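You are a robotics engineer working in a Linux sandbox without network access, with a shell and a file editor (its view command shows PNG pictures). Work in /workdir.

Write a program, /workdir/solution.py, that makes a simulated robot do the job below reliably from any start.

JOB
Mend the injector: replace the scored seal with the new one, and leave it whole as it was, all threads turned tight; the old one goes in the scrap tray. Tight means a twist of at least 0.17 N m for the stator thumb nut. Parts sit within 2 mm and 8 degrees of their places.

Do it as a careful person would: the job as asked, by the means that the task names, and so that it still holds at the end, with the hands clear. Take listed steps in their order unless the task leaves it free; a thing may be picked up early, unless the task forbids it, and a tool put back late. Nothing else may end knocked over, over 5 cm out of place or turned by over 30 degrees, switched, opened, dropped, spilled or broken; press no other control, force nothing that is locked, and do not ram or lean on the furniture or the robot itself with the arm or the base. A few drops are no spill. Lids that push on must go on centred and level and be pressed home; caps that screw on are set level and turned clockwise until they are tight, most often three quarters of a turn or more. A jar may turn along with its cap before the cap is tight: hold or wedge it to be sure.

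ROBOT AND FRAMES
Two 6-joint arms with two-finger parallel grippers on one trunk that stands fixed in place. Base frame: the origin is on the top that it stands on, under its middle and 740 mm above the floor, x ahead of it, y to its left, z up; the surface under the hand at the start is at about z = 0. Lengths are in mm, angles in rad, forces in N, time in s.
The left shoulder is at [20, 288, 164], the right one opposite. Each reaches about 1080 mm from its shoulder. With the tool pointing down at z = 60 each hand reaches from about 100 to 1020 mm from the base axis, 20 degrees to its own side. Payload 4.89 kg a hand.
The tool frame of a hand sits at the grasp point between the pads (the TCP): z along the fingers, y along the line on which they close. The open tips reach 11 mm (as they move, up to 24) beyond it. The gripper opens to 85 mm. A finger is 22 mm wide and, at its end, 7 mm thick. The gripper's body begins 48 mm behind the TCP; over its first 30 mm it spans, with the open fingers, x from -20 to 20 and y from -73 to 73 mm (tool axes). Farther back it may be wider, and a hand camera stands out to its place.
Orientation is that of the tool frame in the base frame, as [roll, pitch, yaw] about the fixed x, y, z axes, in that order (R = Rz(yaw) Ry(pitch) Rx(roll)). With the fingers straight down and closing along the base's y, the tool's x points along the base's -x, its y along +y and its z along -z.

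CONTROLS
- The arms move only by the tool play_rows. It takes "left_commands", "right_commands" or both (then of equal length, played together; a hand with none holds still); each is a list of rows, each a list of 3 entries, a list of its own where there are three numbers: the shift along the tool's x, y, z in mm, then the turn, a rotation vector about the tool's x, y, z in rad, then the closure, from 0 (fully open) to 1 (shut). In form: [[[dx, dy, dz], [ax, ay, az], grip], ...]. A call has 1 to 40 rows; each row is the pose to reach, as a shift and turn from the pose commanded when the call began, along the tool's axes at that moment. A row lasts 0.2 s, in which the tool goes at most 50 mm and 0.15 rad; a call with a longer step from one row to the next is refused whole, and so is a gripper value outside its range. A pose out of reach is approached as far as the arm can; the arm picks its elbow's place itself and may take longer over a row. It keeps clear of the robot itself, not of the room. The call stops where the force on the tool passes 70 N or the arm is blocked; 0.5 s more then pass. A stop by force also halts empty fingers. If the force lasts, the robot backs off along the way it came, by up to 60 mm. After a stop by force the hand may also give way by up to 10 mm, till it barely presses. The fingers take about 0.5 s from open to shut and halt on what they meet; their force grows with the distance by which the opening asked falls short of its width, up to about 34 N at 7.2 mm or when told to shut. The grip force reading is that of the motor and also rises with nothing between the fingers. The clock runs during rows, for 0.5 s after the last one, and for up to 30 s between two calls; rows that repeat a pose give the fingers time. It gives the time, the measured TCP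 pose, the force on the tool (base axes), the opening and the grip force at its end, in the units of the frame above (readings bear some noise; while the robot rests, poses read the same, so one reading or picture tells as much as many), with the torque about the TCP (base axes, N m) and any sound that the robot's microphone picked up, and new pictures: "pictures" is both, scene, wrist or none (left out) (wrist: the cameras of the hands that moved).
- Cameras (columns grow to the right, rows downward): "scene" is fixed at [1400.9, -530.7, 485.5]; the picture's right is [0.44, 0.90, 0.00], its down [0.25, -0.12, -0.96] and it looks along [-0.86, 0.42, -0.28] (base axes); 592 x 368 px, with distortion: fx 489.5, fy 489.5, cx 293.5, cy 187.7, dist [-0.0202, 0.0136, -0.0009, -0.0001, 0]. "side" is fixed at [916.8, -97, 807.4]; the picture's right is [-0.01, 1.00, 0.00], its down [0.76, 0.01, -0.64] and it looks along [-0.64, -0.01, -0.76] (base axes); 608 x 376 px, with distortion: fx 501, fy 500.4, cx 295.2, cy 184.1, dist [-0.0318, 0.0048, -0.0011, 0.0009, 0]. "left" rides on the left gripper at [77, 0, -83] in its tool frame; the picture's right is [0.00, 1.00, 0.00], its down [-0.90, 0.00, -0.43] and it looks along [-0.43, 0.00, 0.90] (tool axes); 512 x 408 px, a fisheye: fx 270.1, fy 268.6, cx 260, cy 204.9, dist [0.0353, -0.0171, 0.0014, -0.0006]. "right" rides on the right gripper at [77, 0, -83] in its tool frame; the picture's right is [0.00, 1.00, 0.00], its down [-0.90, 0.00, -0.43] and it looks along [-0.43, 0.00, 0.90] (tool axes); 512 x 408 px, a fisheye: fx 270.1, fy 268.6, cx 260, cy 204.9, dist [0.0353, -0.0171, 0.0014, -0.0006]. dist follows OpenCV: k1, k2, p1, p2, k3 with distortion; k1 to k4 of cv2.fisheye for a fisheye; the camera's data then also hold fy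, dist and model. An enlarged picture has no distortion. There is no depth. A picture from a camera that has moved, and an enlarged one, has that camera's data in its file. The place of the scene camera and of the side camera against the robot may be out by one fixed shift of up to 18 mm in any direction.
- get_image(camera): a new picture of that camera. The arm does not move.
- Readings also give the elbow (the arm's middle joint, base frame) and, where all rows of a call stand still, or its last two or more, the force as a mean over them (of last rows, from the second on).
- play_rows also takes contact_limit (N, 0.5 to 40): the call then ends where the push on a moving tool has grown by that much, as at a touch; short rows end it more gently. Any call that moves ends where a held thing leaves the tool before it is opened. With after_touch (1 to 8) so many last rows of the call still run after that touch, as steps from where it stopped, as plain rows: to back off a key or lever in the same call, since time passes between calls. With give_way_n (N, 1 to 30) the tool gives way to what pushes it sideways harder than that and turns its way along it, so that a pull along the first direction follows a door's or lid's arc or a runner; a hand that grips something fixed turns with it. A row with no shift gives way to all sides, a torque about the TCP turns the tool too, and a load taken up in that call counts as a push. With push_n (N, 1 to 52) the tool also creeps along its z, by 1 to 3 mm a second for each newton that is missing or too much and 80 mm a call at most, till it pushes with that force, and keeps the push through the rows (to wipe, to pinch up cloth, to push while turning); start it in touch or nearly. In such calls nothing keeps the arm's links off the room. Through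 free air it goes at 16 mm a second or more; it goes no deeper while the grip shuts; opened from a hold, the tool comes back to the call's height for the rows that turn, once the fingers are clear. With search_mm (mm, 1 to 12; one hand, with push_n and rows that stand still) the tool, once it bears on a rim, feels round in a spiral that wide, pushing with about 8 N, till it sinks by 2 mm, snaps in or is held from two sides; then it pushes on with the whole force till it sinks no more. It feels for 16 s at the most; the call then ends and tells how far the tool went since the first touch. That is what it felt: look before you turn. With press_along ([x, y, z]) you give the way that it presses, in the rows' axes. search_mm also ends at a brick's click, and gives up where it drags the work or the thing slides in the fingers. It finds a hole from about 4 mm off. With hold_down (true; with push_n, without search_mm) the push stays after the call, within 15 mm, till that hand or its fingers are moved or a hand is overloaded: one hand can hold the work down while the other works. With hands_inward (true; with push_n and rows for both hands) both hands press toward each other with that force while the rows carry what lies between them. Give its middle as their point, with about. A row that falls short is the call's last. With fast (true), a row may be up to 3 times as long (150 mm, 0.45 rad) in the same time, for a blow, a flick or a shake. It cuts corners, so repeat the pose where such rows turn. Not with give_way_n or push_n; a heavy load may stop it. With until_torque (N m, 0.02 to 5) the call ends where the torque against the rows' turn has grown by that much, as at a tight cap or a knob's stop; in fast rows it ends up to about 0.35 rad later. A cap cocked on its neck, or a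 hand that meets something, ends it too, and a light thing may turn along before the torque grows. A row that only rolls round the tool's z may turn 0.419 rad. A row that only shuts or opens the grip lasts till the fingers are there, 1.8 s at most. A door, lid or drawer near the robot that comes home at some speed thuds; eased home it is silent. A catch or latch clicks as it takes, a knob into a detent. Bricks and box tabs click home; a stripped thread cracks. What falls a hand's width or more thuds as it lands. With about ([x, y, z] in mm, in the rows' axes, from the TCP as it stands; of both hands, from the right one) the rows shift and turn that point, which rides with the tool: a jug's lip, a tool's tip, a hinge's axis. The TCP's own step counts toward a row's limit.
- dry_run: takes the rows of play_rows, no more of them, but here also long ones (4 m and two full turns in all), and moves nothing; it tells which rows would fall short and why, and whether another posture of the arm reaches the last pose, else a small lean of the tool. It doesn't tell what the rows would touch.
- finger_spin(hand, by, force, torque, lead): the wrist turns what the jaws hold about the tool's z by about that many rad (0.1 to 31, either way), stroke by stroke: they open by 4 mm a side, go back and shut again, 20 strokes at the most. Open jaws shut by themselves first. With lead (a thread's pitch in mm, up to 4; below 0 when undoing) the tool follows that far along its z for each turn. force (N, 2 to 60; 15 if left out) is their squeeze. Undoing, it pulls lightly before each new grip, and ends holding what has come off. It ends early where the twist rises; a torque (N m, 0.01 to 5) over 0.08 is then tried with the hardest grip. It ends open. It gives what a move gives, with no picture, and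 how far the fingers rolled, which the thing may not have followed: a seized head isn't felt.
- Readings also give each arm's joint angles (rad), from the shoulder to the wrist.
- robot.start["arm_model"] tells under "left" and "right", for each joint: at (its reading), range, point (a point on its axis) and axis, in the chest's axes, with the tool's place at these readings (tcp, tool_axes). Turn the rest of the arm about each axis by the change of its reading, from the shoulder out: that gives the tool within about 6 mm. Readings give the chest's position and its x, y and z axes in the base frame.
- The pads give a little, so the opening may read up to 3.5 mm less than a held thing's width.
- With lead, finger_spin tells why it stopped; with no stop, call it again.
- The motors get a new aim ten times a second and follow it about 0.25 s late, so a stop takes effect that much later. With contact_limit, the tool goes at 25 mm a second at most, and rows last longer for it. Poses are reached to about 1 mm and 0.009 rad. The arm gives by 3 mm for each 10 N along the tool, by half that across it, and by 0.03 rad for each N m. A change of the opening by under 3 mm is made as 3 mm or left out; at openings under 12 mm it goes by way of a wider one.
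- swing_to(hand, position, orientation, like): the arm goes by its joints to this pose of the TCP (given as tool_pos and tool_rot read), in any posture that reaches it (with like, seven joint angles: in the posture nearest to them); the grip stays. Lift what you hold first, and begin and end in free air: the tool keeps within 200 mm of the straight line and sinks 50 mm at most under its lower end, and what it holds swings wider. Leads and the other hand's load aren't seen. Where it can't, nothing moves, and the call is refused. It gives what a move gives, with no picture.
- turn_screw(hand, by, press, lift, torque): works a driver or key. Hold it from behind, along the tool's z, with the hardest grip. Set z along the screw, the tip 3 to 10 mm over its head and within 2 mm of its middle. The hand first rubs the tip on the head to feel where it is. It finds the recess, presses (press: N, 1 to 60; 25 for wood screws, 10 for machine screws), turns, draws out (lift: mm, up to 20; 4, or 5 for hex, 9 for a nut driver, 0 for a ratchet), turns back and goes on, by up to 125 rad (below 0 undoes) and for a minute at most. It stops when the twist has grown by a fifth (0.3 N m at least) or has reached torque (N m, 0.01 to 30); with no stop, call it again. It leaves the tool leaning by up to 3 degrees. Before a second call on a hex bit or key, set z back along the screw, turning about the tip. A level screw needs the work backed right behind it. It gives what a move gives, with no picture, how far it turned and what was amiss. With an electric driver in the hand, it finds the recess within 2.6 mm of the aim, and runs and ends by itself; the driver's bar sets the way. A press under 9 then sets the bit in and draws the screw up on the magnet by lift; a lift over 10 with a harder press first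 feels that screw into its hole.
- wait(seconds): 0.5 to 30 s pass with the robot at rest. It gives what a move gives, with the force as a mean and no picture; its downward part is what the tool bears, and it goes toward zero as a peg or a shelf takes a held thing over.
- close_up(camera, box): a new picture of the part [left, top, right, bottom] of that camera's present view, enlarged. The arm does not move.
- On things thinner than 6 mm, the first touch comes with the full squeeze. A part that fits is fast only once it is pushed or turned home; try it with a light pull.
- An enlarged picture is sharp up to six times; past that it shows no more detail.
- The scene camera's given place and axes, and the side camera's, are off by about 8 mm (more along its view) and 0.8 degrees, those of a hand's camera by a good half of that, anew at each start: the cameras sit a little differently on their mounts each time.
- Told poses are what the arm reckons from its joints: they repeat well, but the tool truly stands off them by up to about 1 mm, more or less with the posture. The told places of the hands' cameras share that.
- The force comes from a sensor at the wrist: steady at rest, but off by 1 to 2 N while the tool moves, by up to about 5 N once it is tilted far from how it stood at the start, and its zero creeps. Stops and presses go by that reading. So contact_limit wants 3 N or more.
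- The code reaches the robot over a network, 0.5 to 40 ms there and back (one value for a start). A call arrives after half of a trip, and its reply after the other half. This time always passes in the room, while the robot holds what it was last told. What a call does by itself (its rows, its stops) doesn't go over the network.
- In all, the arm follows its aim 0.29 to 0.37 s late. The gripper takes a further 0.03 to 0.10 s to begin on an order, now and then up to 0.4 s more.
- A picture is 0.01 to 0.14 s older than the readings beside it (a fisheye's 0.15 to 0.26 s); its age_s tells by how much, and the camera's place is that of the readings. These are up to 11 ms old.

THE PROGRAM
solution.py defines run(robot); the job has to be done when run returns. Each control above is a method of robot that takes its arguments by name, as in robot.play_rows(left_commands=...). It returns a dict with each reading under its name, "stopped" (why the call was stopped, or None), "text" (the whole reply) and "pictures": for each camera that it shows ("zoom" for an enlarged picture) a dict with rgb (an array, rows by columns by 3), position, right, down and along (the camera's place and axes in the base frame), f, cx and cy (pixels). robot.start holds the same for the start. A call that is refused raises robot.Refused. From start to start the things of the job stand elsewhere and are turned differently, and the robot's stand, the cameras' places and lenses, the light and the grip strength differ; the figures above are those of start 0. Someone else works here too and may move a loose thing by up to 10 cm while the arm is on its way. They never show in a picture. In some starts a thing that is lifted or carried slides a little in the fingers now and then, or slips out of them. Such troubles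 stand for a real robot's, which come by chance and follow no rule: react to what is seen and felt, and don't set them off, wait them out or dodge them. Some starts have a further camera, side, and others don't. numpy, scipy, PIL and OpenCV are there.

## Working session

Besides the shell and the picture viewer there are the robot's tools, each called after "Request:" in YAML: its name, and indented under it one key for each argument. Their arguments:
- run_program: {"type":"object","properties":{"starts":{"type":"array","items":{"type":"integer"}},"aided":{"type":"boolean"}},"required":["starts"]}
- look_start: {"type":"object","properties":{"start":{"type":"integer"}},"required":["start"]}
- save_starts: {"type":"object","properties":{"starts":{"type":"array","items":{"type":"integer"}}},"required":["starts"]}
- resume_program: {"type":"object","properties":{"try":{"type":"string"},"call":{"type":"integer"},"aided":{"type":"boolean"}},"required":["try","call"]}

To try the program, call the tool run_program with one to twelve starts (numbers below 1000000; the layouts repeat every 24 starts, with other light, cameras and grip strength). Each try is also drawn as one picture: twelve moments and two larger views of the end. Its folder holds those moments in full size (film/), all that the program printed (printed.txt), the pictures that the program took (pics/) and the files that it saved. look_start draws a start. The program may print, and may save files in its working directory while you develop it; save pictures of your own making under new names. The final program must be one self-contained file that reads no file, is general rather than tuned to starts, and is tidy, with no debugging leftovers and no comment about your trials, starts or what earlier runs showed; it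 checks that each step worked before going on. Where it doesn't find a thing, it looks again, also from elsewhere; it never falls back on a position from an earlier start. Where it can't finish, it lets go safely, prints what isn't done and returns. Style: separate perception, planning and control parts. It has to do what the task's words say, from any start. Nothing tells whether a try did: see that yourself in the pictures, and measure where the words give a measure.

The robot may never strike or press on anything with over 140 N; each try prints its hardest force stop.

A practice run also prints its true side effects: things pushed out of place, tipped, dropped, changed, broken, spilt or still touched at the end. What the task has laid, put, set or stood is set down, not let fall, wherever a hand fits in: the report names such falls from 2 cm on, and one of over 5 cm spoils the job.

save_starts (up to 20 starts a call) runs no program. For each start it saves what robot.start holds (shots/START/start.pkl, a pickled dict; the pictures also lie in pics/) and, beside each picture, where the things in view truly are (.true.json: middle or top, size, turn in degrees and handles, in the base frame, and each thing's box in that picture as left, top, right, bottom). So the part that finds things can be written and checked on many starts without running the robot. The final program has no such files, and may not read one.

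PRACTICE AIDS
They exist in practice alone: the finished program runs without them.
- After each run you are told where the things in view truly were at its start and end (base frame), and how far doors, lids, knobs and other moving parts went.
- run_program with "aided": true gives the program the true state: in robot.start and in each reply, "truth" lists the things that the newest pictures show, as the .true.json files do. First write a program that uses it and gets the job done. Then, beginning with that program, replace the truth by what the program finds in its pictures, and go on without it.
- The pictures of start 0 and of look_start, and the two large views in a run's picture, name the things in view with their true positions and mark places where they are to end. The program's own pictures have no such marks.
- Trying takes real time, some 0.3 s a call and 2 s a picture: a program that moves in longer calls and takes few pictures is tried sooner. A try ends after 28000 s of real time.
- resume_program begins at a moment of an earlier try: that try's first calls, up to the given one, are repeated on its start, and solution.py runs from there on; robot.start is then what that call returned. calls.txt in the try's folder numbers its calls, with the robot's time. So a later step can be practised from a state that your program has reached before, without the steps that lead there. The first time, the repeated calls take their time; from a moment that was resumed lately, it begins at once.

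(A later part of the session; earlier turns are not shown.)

```bash
cd /workdir && sed -n 520,700p src/f_job.py; cat src/c_measure.py
```

```text
        if seal.state == "fitted":
            self.pull_off(seal, 40.0)
        elif not seal_in_tray(self.sight_tray(), self.tray):
            seal.state = "lost"
            self.seize(seal, self.locate(seal), 40.0)
        else:
            return
        self.sight_tray()
        self.lower(tray_spots(self.tray), TRAY_FLOOR, self.space().without("tray"))
        if not seal_in_tray(self.sight_tray(), self.tray):
            raise Mishap("the old seal isn't in the scrap tray")

    # ---- Putting together

    def seat_yaw(self, period):
        """The yaw at which the held part can go on the injector's axis."""
        poses = self.grip.poses(self.hand.side, self.injector, self.held.seat[2], period)
        poses = ranked(poses, self.space_at_injector().shaft(poses), self.hand.aim[3])
        if not poses:
            raise Mishap(f"there is no room to fit the {self.held.name}")
        return poses[0][3]

    def mate(self, yaw, entry, depth, force):
        """Lowers the held part over pins whose tips are at the height entry, feeling for the way.

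        It is on once it has gone past the tips by the depth.
        """
        hand, part, taken = self.hand, self.held, self.grip
        place = self.seat_of(part)
        hand.move(self.travel([self.grip.pose(place, NUT_TOP + 4, yaw)]))
        for nudge in NUDGES:
            if not (self.check_grip() and self.grip.level
                    and np.abs(self.grip.offset - taken.offset).max() < 2.5):
                raise Mishap(f"the {part.name} has slid in the fingers")
            pose = self.grip.pose(place[:2] + nudge, entry, yaw + taken.twist - self.grip.twist)
            hand.settle(raised(pose, hand.aim[2]))
            if not hand.feel(pose[2] - entry + part.seat[2] - 6, force):
                raise Mishap(f"the {part.name} has missed its seat")
            if hand.pose[2] < pose[2] - depth:
                return
            if hand.feel(max(hand.pose[2], pose[2]) + 5, 12.0):
                break
        raise Mishap(f"the {part.name} doesn't go on")

    def is_home(self, part):
        """Whether a part is down on its seat; a raised one looks larger and farther off."""
        place, top = self.seat_of(part), part.seat[2] + part.kind.height
        picture = self.look_at("injector", place, top, 24, height=155.0, setbacks=(0.0, 30.0))
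        marks = PORT_MARKS if part is self.stator else part.kind.marks
        fix, fit = measure(picture, marks, place, top, 8, free=part.kind is not NUT)
        seen, due = np.linalg.norm([fix[:2], place[:2]] - picture.position[:2], axis=1)
        return fit > 0.6 and fix[3] < top + 1.8 and seen < due + 1.8

    def fit_new_seal(self):
        seal = self.new_seal
        if seal.state != "fitted":
            self.pick(seal)
            self.sight_injector(self.seat_yaw(THIRD))
            self.mate(self.seat_yaw(THIRD), PIN_TOP, 0.6, 5.0)
            self.hand.press(10.0)
            self.release("fitted")
            self.withdraw()
        self.press_seal()
        if not self.is_home(seal):
            self.pull_off(seal, 40.0)
            raise Mishap("the new seal isn't home")

    def press_seal(self):
        """Pushes the new seal down on its pins with the tips of the shut fingers."""
        hand = self.hand
        poses = grip_poses(hand.side, NEW_SEAL, self.injector, ROTOR_TOP)
        poses[:, :3] = at_height(self.injector, ROTOR_TOP + SEAL_HEIGHT + SHUT_REACH)
        pose = self.travel(ranked(poses, self.space_at_injector().shaft(poses), hand.aim[3]))
        hand.jaws(0.0)
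        hand.settle(raised(pose, STUD_TOP + 28))
        hand.feel(pose[2] - 4, 5.0)
        hand.press(42.0)
        self.withdraw()
        hand.jaws(NEW_SEAL.gape)

    def fit_stator(self):
        stator = self.stator
        if stator.state != "fitted":
            seats = grip_poses(self.hand.side, STATOR, self.injector, BODY_TOP)
            self.pick(stator, self.space_at_injector(STATOR.gape).shaft(seats))
            self.sight_injector(self.seat_yaw(TURN))
            self.mate(self.seat_yaw(TURN), STUD_TOP, STUD_TOP - BODY_TOP - 10, 10.0)
            self.release("fitted")
            self.withdraw()
        if not self.is_home(stator):
            self.pull_off(stator, 18.0)
            raise Mishap("the stator isn't home")

    def fit_nut(self, nut):
        hand, thread_start = self.hand, NUT_FOOT + PITCH * (THREAD_TURNS + 0.5)
        if nut.state == "loose":
            self.pick(nut)
        self.sight_injector()
        low, high = self.strokes_at(nut)
        yaw = np.clip(hand.aim[3], low, high)
        if self.held:
            self.mate(yaw, STUD_TOP, 4.0, 5.0)
            self.release("fitted")
            free_turns = THREAD_TURNS
        else:
            nut.place, free_turns = self.seat_of(nut), 0.0
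            self.close_on(nut, [np.r_[nut.place[:2], thread_start + NUT.hold, yaw, 0.0]], NUT.width)
        turns, stroke = 0.0, (high - low) / TURN
        while turns < 2 * THREAD_TURNS:
            rise = max(-PITCH * stroke, NUT_FOOT + NUT.hold - 0.5 - hand.aim[2])
            hand.wind(("jaws", NUT.gape), ("roll", high), ("jaws", NUT.width - 4.4), ("rise", rise))
            turns += stroke
            step = ROLL_STEP if turns < free_turns + 0.1 else 0.16
            if hand.wind(("roll", low), step=step, torque=SNUG_TORQUE) and self.tighten(low, high):
                hand.jaws(NUT.gape)
                self.withdraw()
                if self.is_home(nut):
                    return
                break
        self.let_go()
        self.remove_nut(nut)
        raise Mishap(f"the {nut.name} doesn't go down tight")

    def tighten(self, low, high):
        """Turns a snug nut with the hardest grip till it has twice withstood the torque.

        Each push begins with open jaws, so that the torque is counted from zero, and asks for
        a little less than the last, in case the fingers slip.
        """
        hand, withstood = self.hand, 0
        for torque in np.linspace(TIGHT_TORQUE, ENOUGH_TORQUE, 8):
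            yaw = hand.aim[3] if hand.aim[3] > low + PUSH else min(hand.aim[3] + TURN / 4, high)
            hand.wind(("jaws", NUT.gape), ("roll", yaw))
            stopped = hand.wind(("jaws", NUT.width - 10), ("roll", yaw - PUSH),
                                step=PUSH_STEP, torque=torque)
            withstood = withstood + 1 if stopped and yaw - hand.aim[3] < 0.12 else 0
            if withstood == 2:
                return True
        return False

    def stand_clear(self):
        """Leaves the hand empty and well above the work."""
        self.let_go()
        for height in (300.0, 260.0, 220.0):
            pose = raised(self.hand.aim, height)
            if self.space().shaft(self.hand.aim, height) > 0 and self.hand.can_reach([pose]):
                return self.hand.move(pose)


def run(robot):
    job = Job(robot)
    steps = list(job.steps())
    try:
        while steps:
            _, step, arguments = steps[0]
            job.attempt(step, arguments)
            steps.pop(0)
        print("The injector is mended, and the old seal is in the scrap tray.")
    except (Mishap, robot.Refused) as trouble:
        print(f"Giving up: {trouble}. Not done: {'; '.join(name for name, *_ in steps)}.")
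    try:
        job.stand_clear()
    except (Mishap, robot.Refused) as trouble:
        print(f"The hand isn't clear: {trouble}.")
# ---- Outlines: terms of (plane, points, normals); the plane's value rises along the normal.
# A *fix* is a place, then the height of the outline's origin and its tilts about x and y.

def arcs(plane, centres, radius, z=0.0, angles=np.arange(32) * TURN / 32, outward=1):
    points = np.vstack([centre + radius * bearing(angles) for centre in np.atleast_2d(centres)])
    normals = np.resize(outward * bearing(angles), points.shape)
    return plane, at_height(points, z), at_height(normals, 0.0)


def sides(plane, half, z):
    normals = np.repeat(bearing(np.arange(4) * TURN / 4), 20, axis=0)
    return plane, border(half, 0, z, 20), at_height(normals, 0.0)


def spots(centres, radius, z=0.0):
    """The template of dark spots."""
    return [("bright", at_height(np.vstack([ring(c, r, 8) for c in centres]), z), weight)
            for r, weight in ((0.55 * radius, -1.0), (1.6 * radius, 1.0))]


CENTRE = np.zeros((1, 2))
Marks = namedtuple("Marks", "template outline period")

BORE_MARKS = Marks(spots(CENTRE, BORE_RADIUS) + [("brass", circle(9, 0), 1.0)],
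                   [arcs("bright", CENTRE, BORE_RADIUS, angles=np.arange(64) * TURN / 64)], 0.0)
PORT_MARKS = Marks(spots(PORTS, PORT_RADIUS), [arcs("bright", PORTS, PORT_RADIUS)], TURN / 6)
STATOR_MARKS = Marks(2 * PORT_MARKS.template + spots(STUDS, 3.4, FLANGE_HEIGHT - STATOR_HEIGHT),
                     PORT_MARKS.outline, THIRD)
GROOVE_MARKS = Marks(
    [("bright", at_height(radius * bearing(GROOVE_ANGLES), 0.0), weight) for radius, weight in
     ((GROOVE_CIRCLE, -2.0), (GROOVE_CIRCLE - 2, 1.0), (GROOVE_CIRCLE + 2, 1.0))]
    + [("tan", circle(13, 0), 1.0)],
    [arcs("bright", CENTRE, GROOVE_CIRCLE + way * GROOVE_WIDTH / 2, 0.0, GROOVE_ANGLES, way)
     for way in (-1, 1)]
    + [("bright", circle(GROOVE_CIRCLE + shift, 0, 3, way * GROOVE_SPAN / 2 - TURN / 4),
        way * circle(1, 0, 3, way * GROOVE_SPAN / 2)) for way in (-1, 1) for shift in (-.3, 0, .3)],
    THIRD)
BODY_MARKS = Marks(JIG_LOOK, [sides("warm", JIG_HALF, JIG_TOP),
                              arcs("light", CENTRE, FACE_RADIUS, BODY_TOP, outward=-1)], TURN / 2)
INJECTOR_MARKS = Marks(
    spots(STUDS, BORE_RADIUS, NUT_TOP) + spots(PORTS, PORT_RADIUS, STATOR_TOP)
    + [("brass", np.vstack([at_height(ring(stud, 9, 8), NUT_TOP) for stud in STUDS]), 1.0)],
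    [arcs("bright", STUDS, BORE_RADIUS, NUT_TOP), arcs("bright", PORTS, PORT_RADIUS, STATOR_TOP)],
    THIRD)
SCORE_MARKS = Marks(
    [("brown", circle(radius + shift, 0), weight) for radius in SCORE_CIRCLES
     for shift, weight in ((-1, 1.0), (0, -1.0), (1, 1.0))],
    [arcs("brown", CENTRE, radius + way * SCORE_WIDTH / 2, outward=way)
     for radius in SCORE_CIRCLES for way in (-1, 1)],
    0.0)


def frame_of(fix):
    """The origin and the axes of a fix."""
    tilt = Rotation.from_rotvec([fix[4], fix[5], 0.0]).as_matrix()
    return fix[[0, 1, 3]], tilt @ turned(fix[2])


def trace(picture, outline, fix, reach):
    """The rays (camera's axes) to the steepest edges near an outline, and which edges are clear."""
    origin, axes = frame_of(fix)
    steps = np.linspace(-reach, reach, 81)[:, None]
    seen, clear = [], []
    for plane, points, normals in outline:
        lines = (points[:, None] + steps * normals[:, None]) @ axes.T + origin
        values = picture.read(plane, lines)
        slopes = ndimage.gaussian_filter1d(values, 4, order=1, mode="nearest")
        seen.append(lines[np.arange(len(lines)), slopes.argmax(axis=1)])
        clear.append((slopes.max(axis=1) > 0.0025) & (values[:, [0, -1]] != 0).all(axis=1))
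    return (np.vstack(seen) - picture.position) @ picture.axes, np.concatenate(clear)


def misfit(picture, rays, outline, fix):
    """How far the traced edges lie from the outline, in mm."""
    origin, axes = frame_of(fix)
    points, normals = (np.vstack([term[i] for term in outline]) for i in (1, 2))
    eye, rays = (picture.position - origin) @ axes, rays @ picture.axes.T @ axes
    hits = eye + rays * ((points[:, 2] - eye[2]) / rays[:, 2])[:, None]
    return np.sum((hits - points) * normals, axis=1)


def measure(picture, marks, guess, height, reach, free=False, tolerance=0.2):
    """The fix of marks that lie within reach of a guess, and the share of their edges that fit.

    They are taken to be level and at the given height unless free.
    """
    template = [(plane, points + height * UP, weight) for plane, points, weight in marks.template]
    turns = np.arange(-0.5, 0.5, 0.1 / marks.period) * marks.period if marks.period else [0.0]
    step = min(reach / 12, 2.0 if marks.period else 0.6)
    _, place = best_place(picture, template, places_around(guess, reach, step, turns))
    _, place = best_place(picture, template, places_around(place, 2 * step, step / 3, turns))
    if marks.period:
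        place[2] = guess[2] + wrap(place[2] - guess[2], marks.period)
    fix = np.array([*place, height, 0.0, 0.0])
    scale = np.array([1, 1, 0.1 * bool(marks.period)] + [free * s for s in (3, 0.1, 0.1)])
    for width in tolerance * np.array([12, 8, 5, 4]):
        rays, clear = trace(picture, marks.outline, fix, width)

        def errors(change):
            gaps = misfit(picture, rays, marks.outline, fix + scale * change)
            return np.r_[gaps[clear], 0.02 * change]

        fix = fix + scale * least_squares(errors, np.zeros(6), loss="cauchy", f_scale=width / 8).x
    return fix, np.mean(clear & (np.abs(misfit(picture, rays, marks.outline, fix)) < tolerance))


def calibrate(sightings, marks, height):
    """The camera's mount and a thing's place, from (picture, free fix) pairs of the thing.

    Also gives how far the pictures then disagree, in mm.
    """
    traced = []
    for picture, fix in sightings:
        rays, clear = trace(picture, marks.outline, fix, 0.8)
        close = np.abs(misfit(picture, rays, marks.outline, fix)) < 0.2
        traced.append((picture, rays, clear & close))

    def errors(unknowns):
        fix, terms = np.r_[unknowns[6:], height, 0.0, 0.0], [0.1 * unknowns[:6]]
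        for picture, rays, keep in traced:
            picture.set_mount(unknowns[:6])
            terms.append(misfit(picture, rays, marks.outline, fix)[keep])
        return np.concatenate(terms)

    result = least_squares(errors, np.r_[np.zeros(6), sightings[-1][1][:3]])
    return result.x[:6], result.x[6:], result.fun.std()


# ---- Silhouettes, for parts that may lie anyhow

def across(axis):
    """Two unit vectors square to an axis, as rows."""
    return np.linalg.svd(axis[None])[2][1:]


def silhouette(picture, shape, centre, axis):
    """The mask of a shape: cylinders (radius, from, to) along an axis through a centre."""
    rim = ring((0.0, 0.0), 1.0, 20) @ across(axis)
    mask = np.zeros(picture.shot["rgb"].shape[:2], np.uint8)
    for radius, *ends in shape:
        pixels = picture.project(np.vstack([centre + end * axis + radius * rim for end in ends]))
        cv2.fillConvexPoly(mask, cv2.convexHull((8 * pixels).astype(np.int32)), 1, shift=3)
    return mask


def patches_of(picture, colour):
    """The mask of a colour, with its dull fringes and without specks, slits and holes."""
    mask = picture.planes[colour]
    fringes = picture.planes["yellowish"] * (cv2.blur(mask, (31, 31)) > 0.05)
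    mask = cv2.blur(np.maximum(mask, fringes), (5, 5)) > 0.5
    return ndimage.binary_fill_holes(ndimage.binary_closing(mask, iterations=5))


def find_blob(views, near, reach):
    """The point over a patch of the bench that lies best inside all masks, or None.

    views are pairs of a picture and a mask in it.
    """
    points = np.array([at_height(grid(near, reach, 3), z) for z in range(4, 140, 3)])
    inside = np.min([picture.read(cv2.blur(mask.astype(np.float32), (65, 65)), points)
                     for picture, mask in views], axis=0)
    return points.reshape(-1, 3)[inside.argmax()] if inside.max() > 0.15 else None


def fit_shape(views, shape, centre):
    """The centre and axis at which a shape best covers the masks, and the share of overlap."""
    size = max(np.hypot(radius, end) for radius, *ends in shape for end in ends)
    views = [(picture, (mask & picture.covered_by([centre], [size + 12])).astype(np.uint8))
             for picture, mask in views]

    def overlap(point):
        axis = point[3:] / np.linalg.norm(point[3:])
        masks = [(silhouette(picture, shape, point[:3], axis), mask) for picture, mask in views]
        return np.mean([cv2.countNonZero(a & b) / (cv2.countNonZero(a | b) + 1) for a, b in masks])

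    middle = np.average([sum(ends) / 2 for _, *ends in shape], weights=[r * r for r, *_ in shape])
    seeds = sorted((np.r_[centre - middle * axis, axis] for axis in DIRECTIONS), key=overlap)
    moves = np.vstack([np.eye(6), -np.eye(6)]) * [2, 2, 3, 0.25, 0.25, 0.25]
    fit, point = max((climb(overlap, seed, moves) for seed in seeds[-5:]), key=lambda peak: peak[0])
    return point[:3], point[3:] / np.linalg.norm(point[3:]), fit


# ---- Parts

class Kind:
    """A kind of part: cylinders (radius, top) one over the other, gripped by the uppermost.

    Its centre is the middle of that cylinder. In its usual grip the TCP is at the height hold
    over its foot, and off its axis by a shift that lets the fingers pass the studs.
    """

    def __init__(self, cylinders, hold, shift, colour, marks):
        self.cylinders, self.hold, self.shift = cylinders, hold, shift
        self.colour, self.marks = colour, marks
        radii, tops = zip(*cylinders)
        bottoms = (0.0, *tops[:-1])
        self.radius, self.height, self.width = max(radii), tops[-1], 2 * radii[-1]
        self.gape, self.centre = self.width + 10, (bottoms[-1] + tops[-1]) / 2
        self.shape = [(radius, bottom - self.centre, top - self.centre)
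                      for radius, bottom, top in zip(radii, bottoms, tops)]
        self.look = small_thing_look(colour, self.radius, 0.7 * self.height)
        # The centre's height when it rests upright, on its side and upside down.
        self.rests = (self.centre, self.radius, self.height - self.centre)


NUT = Kind([(STEM_RADIUS, STEM_HEIGHT), (NUT_RADIUS, NUT_HEIGHT)], 42.5, 0.0, "brass", BORE_MARKS)
STATOR = Kind([(BODY_RADIUS, FLANGE_HEIGHT), (BOSS_RADIUS, STATOR_HEIGHT)], 48.0, 2.5, "grey",
              STATOR_MARKS)
NEW_SEAL = Kind([(SEAL_RADIUS, SEAL_HEIGHT)], 24.4, 2.5, "tan", GROOVE_MARKS)
OLD_SEAL = Kind([(SEAL_RADIUS, SEAL_HEIGHT)], 24.4, 2.5, "brown", SCORE_MARKS)

# How a part lies that may be tipped; the axis points to its top.
Lie = namedtuple("Lie", "centre angle axis")


def lie_of(kind, fix):
    """The lie of a part whose top is at a fix."""
    top, axes = frame_of(fix)
    return Lie(top - kind.rests[2] * axes[:, 2], fix[2], axes[:, 2])


def at_rest(kind, lie):
    """The nearest way for a part to rest on the table, if it lies close to one."""
    tip = np.arccos(np.clip(lie.axis[2], -1, 1)) / (TURN / 4)
    quarters, doubt = round(tip), 0.12 if kind is NUT else 0.3
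    if abs(tip - quarters) > doubt or lie.centre[2] > kind.rests[quarters] + 3:
        return lie
    level = at_height(bearing(np.arctan2(lie.axis[1], lie.axis[0])), 0.0)
    return Lie(at_height(lie.centre, kind.rests[quarters]), lie.angle, (UP, level, -UP)[quarters])


def triangulate(pictures, marks, guess, height):
    """The fix of marks near a guess, from the pictures that show them; None if none does."""
    fixes, planes, gaps, point = [], [], [], at_height(guess, height)
    for picture in pictures:
        fix, fit = measure(picture, marks, guess, height, 8, free=True)
        if fit > 0.7:
            origin, _ = frame_of(fix)
            fixes.append(fix)
            planes.append(across(origin - picture.position))
            gaps.append(planes[-1] @ (origin - point))
    if not fixes:
        return None
    x, y, z = point + np.linalg.lstsq(np.vstack(planes), np.concatenate(gaps), rcond=0.05)[0]
    return np.r_[x, y, fixes[0][2], z, np.mean(fixes, axis=0)[4:]]


def stator_lie(pictures, near):
    """The stator's lie from the first picture that shows its ports near a place, or None."""
    for picture in pictures:
        for top in np.linspace(STATOR_HEIGHT, STUD_TOP + STATOR_HEIGHT, 6):
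            fix, fit = measure(picture, STATOR.marks, near, top, 44, free=True)
            if fit > 0.6:
                return lie_of(STATOR, fix)
    return None


def small_part_lie(pictures, near, kind, twins, last_axis):
    """The lie of a nut or seal near a place, or None.

    twins are the centres of others like it. A seal on its edge is taken to face as it last did,
    and either face of the old seal counts as its top.
    """
    views = []
    for picture in pictures:
        others = picture.covered_by(twins, [kind.radius + 4] * len(twins))
        views.append((picture, patches_of(picture, kind.colour) & ~others))
        blob = find_blob(views, near, 45)
        if blob is None:
            return None
    centre, axis, fit = fit_shape(views, kind.shape, blob)
    if fit < 0.65:
        return None
    if abs(axis[2]) < 0.8:
        axis = axis if kind is NUT or axis @ last_axis > 0 else -axis
        return at_rest(kind, Lie(centre, near[2], axis))
    axis *= np.sign(axis[2])
    if kind is OLD_SEAL:
        return at_rest(kind, Lie(centre, near[2], axis))
    x, y, top = centre + kind.rests[2] * axis
    fix = triangulate([picture for picture, _ in views], kind.marks, np.r_[x, y, near[2]], top)
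    if fix is None or abs(fix[3] - top) > 8:
        return at_rest(kind, Lie(centre, near[2], -axis))
    return lie_of(kind, fix)
```

```bash
cd /workdir && cat src/e_control.py
```

```text
# ======================================================================================
# Control
# ======================================================================================

MAX_ROWS, ROLL_STEP = 40, 0.415
SIDE_GIVE = 0.12    # mm for each newton


class Mishap(Exception):
    """A step didn't go as meant; it may be tried again."""


class Hand:
    """One arm with its gripper and its camera."""

    def __init__(self, robot, side):
        self.robot, self.side, self.reply = robot, side, robot.start
        self.opening = FULL_OPENING
        self.mount, self.table = np.zeros(6), None
        self.lens = robot.start["pictures"][side]
        self.lens_tool = self.pose[:3], self.axes
        self.aim, self.aim_axes = self.pose, self.axes

    def _told(self, name):
        return np.array(self.reply[f"{self.side}_{name}"], float)

    @property
    def axes(self):
        return Rotation.from_euler("xyz", self._told("tool_rot")).as_matrix()

    @property
    def pose(self):
        axes = self.axes
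        pose = np.r_[self._told("tool_pos"), np.arctan2(axes[0, 1], -axes[1, 1]),
                     np.arctan2(-axes[2, 0], -axes[2, 2])]
        roll = -SIDES[self.side] * self._told("joint angles")[-1]
        pose[3] += TURN * np.round((roll - Posture(self.side, pose).roll[0]) / TURN)
        return pose

    @property
    def width(self):
        return float(self._told("grip_width"))

    @property
    def holds(self):
        """Whether the fingers are squeezing something."""
        return self.width > self.opening + 2.5

    def _commands(self, rows):
        return {f"{self.side}_commands": [
            [[float(v) for v in shift], [float(v) for v in turn], float(1 - opening / FULL_OPENING)]
            for shift, turn, opening in rows]}

    def _rows(self, poses):
        """A row for each pose, with turns that run on past half a turn."""
        rows, turn, to_tool = [], np.zeros(3), self.aim_axes.T
        for pose in poses:
            short = Rotation.from_matrix(to_tool @ tool_axes(pose)).as_rotvec()
            long = short * (1 - TURN / max(np.linalg.norm(short), 1e-9))
            turn = short if np.linalg.norm(short - turn) <= np.linalg.norm(long - turn) else long
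            rows.append((to_tool @ (pose[:3] - self.aim[:3]), turn, self.opening))
        return rows

    def _play(self, rows, **options):
        """Plays rows of (shift, turn, opening); gives the reason if the call was stopped."""
        self.reply = self.robot.play_rows(**self._commands(rows), **options)
        return self.reply["stopped"]

    def _follow(self, poses, **options):
        """Goes through poses, a row for each; gives the reason if it was stopped."""
        while len(poses):
            near = [abs(pose[3] - self.aim[3]) < 2.0 for pose in poses[:MAX_ROWS]]
            count = (near + [False]).index(False)
            batch, poses = poses[:count], poses[count:]
            stopped = self._play(self._rows(batch), **options)
            self.aim, self.aim_axes = np.array(batch[-1]), tool_axes(batch[-1])
            if stopped and "on the row's line" in stopped:
                self.aim[2] = self.pose[2]
            elif stopped:
                self.aim, self.aim_axes = self.pose, self.axes
            if stopped:
                return stopped
        return None

    def move(self, *corners, opening=None):
        """Goes through free air along straight lines, and comes to rest."""
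        self.opening = self.opening if opening is None else opening
        poses = densify([self.aim, *corners], 36.0, 0.12)
        eased = [(self.aim + poses[0]) / 2, *poses, poses[-1]]
        stopped = self._follow(eased)
        error = self.pose - corners[-1]
        if stopped or np.linalg.norm(error[:3]) > 6 or np.linalg.norm(error[3:]) > 0.06:
            self.aim, self.aim_axes = self.pose, self.axes
            raise Mishap(f"the {self.side} hand didn't get there: {stopped or 'it fell short'}")

    def settle(self, pose):
        """Goes to a nearby pose as exactly as the arm can."""
        self.move(pose)
        for _ in range(2):
            error = (self.pose - pose)[:2]
            if np.linalg.norm(error) < 0.5:
                break
            self.aim[:2] += 0.7 * error
            self.move(pose)

    def feel(self, height, force, step=2.0):
        """Goes straight up or down to a height; tells whether a push of that force stopped it."""
        goal = np.r_[self.aim[:2], height, self.aim[3:]]
        stopped = self._follow(densify([self.aim, goal], step), contact_limit=force)
        if stopped and "on the row's line" not in stopped:
            raise Mishap(stopped)
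        return bool(stopped)

    def strain(self, height, aside=(0.0, 0.0)):
        """Aims up or down at a height, against whatever resists."""
        goal = np.r_[self.aim[:2] + aside, height, self.aim[3:]]
        stopped = self._follow([*densify([self.aim, goal], 1.5), goal, goal])
        if stopped:
            raise Mishap(stopped)

    def press(self, force):
        """Pushes down with a force, giving way to the sides, and eases off again."""
        for _ in range(10):
            push = self._told("ft_force")
            if push[2] > force:
                break
            self.strain(self.aim[2] - 3, SIDE_GIVE * push[:2] * (np.linalg.norm(push[:2]) > 3))
        self.strain(self.pose[2])

    def jaws(self, opening):
        self.opening = opening
        self._play([(np.zeros(3), np.zeros(3), opening)])

    def wind(self, *stages, step=ROLL_STEP, torque=None):
        """Works about the fingers' axis in one call; tells whether the torque stopped it.

        Each stage is ("jaws", opening), ("roll", yaw) or ("rise", distance).
        """
        rows, yaw, rise = [], self.aim[3], 0.0
        for action, value in stages:
            yaws = [yaw]
            if action == "jaws":
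                self.opening = value
            elif action == "rise":
                rise += value
            else:
                yaws = [*np.linspace(yaw, value, int(abs(value - yaw) / step) + 2)[1:], value]
                yaw = value
            rows += [((0, 0, -rise), (0, 0, self.aim[3] - y), self.opening) for y in yaws]
        stopped = self._play(rows, **({"until_torque": torque} if torque else {}))
        if stopped:
            self.aim, self.aim_axes = self.pose, self.axes
            if "torque grew" not in stopped:
                raise Mishap(stopped)
        else:
            self.aim_axes = self.aim_axes @ turned(self.aim[3] - yaw)
            self.aim = np.r_[self.aim[:2], self.aim[2] + rise, yaw, self.aim[4]]
        return bool(stopped)

    def can_reach(self, corners):
        """Whether the robot itself finds a path within its reach."""
        poses = densify([self.aim, *corners], 60.0, 0.4)
        poses = poses[np.linspace(0, len(poses) - 1, min(len(poses), MAX_ROWS)).astype(int)]
        return "fall short" not in self.robot.dry_run(**self._commands(self._rows(poses)))["text"]

    def wide_view(self):
        shot = self.robot.get_image(camera=self.side)["pictures"][self.side]
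        picture = Picture(shot, self.mount, self.table)
        self.table = picture.table
        return picture

    def close_view(self, target, radius):
        """An enlarged picture of what lies within a radius of a point."""
        then_tcp, then_axes = self.lens_tool
        points = np.asarray(target) + circle(radius, 0.0)
        points = (points - self.pose[:3]) @ self.axes @ then_axes.T + then_tcp
        pixels = Picture(self.lens, self.mount, self.table).project(points)
        size = np.array(self.lens["rgb"].shape[1::-1])
        half = np.clip(np.ptp(pixels, axis=0).max() / 2, 43, size.min() / 2)
        centre = np.clip((pixels.min(axis=0) + pixels.max(axis=0)) / 2, half, size - half)
        box = [int(v) for v in (*(centre - half), *(centre + half))]
        shot = self.robot.close_up(camera=self.side, box=box)["pictures"]["zoom"]
        return Picture(shot, self.mount, self.table)
```

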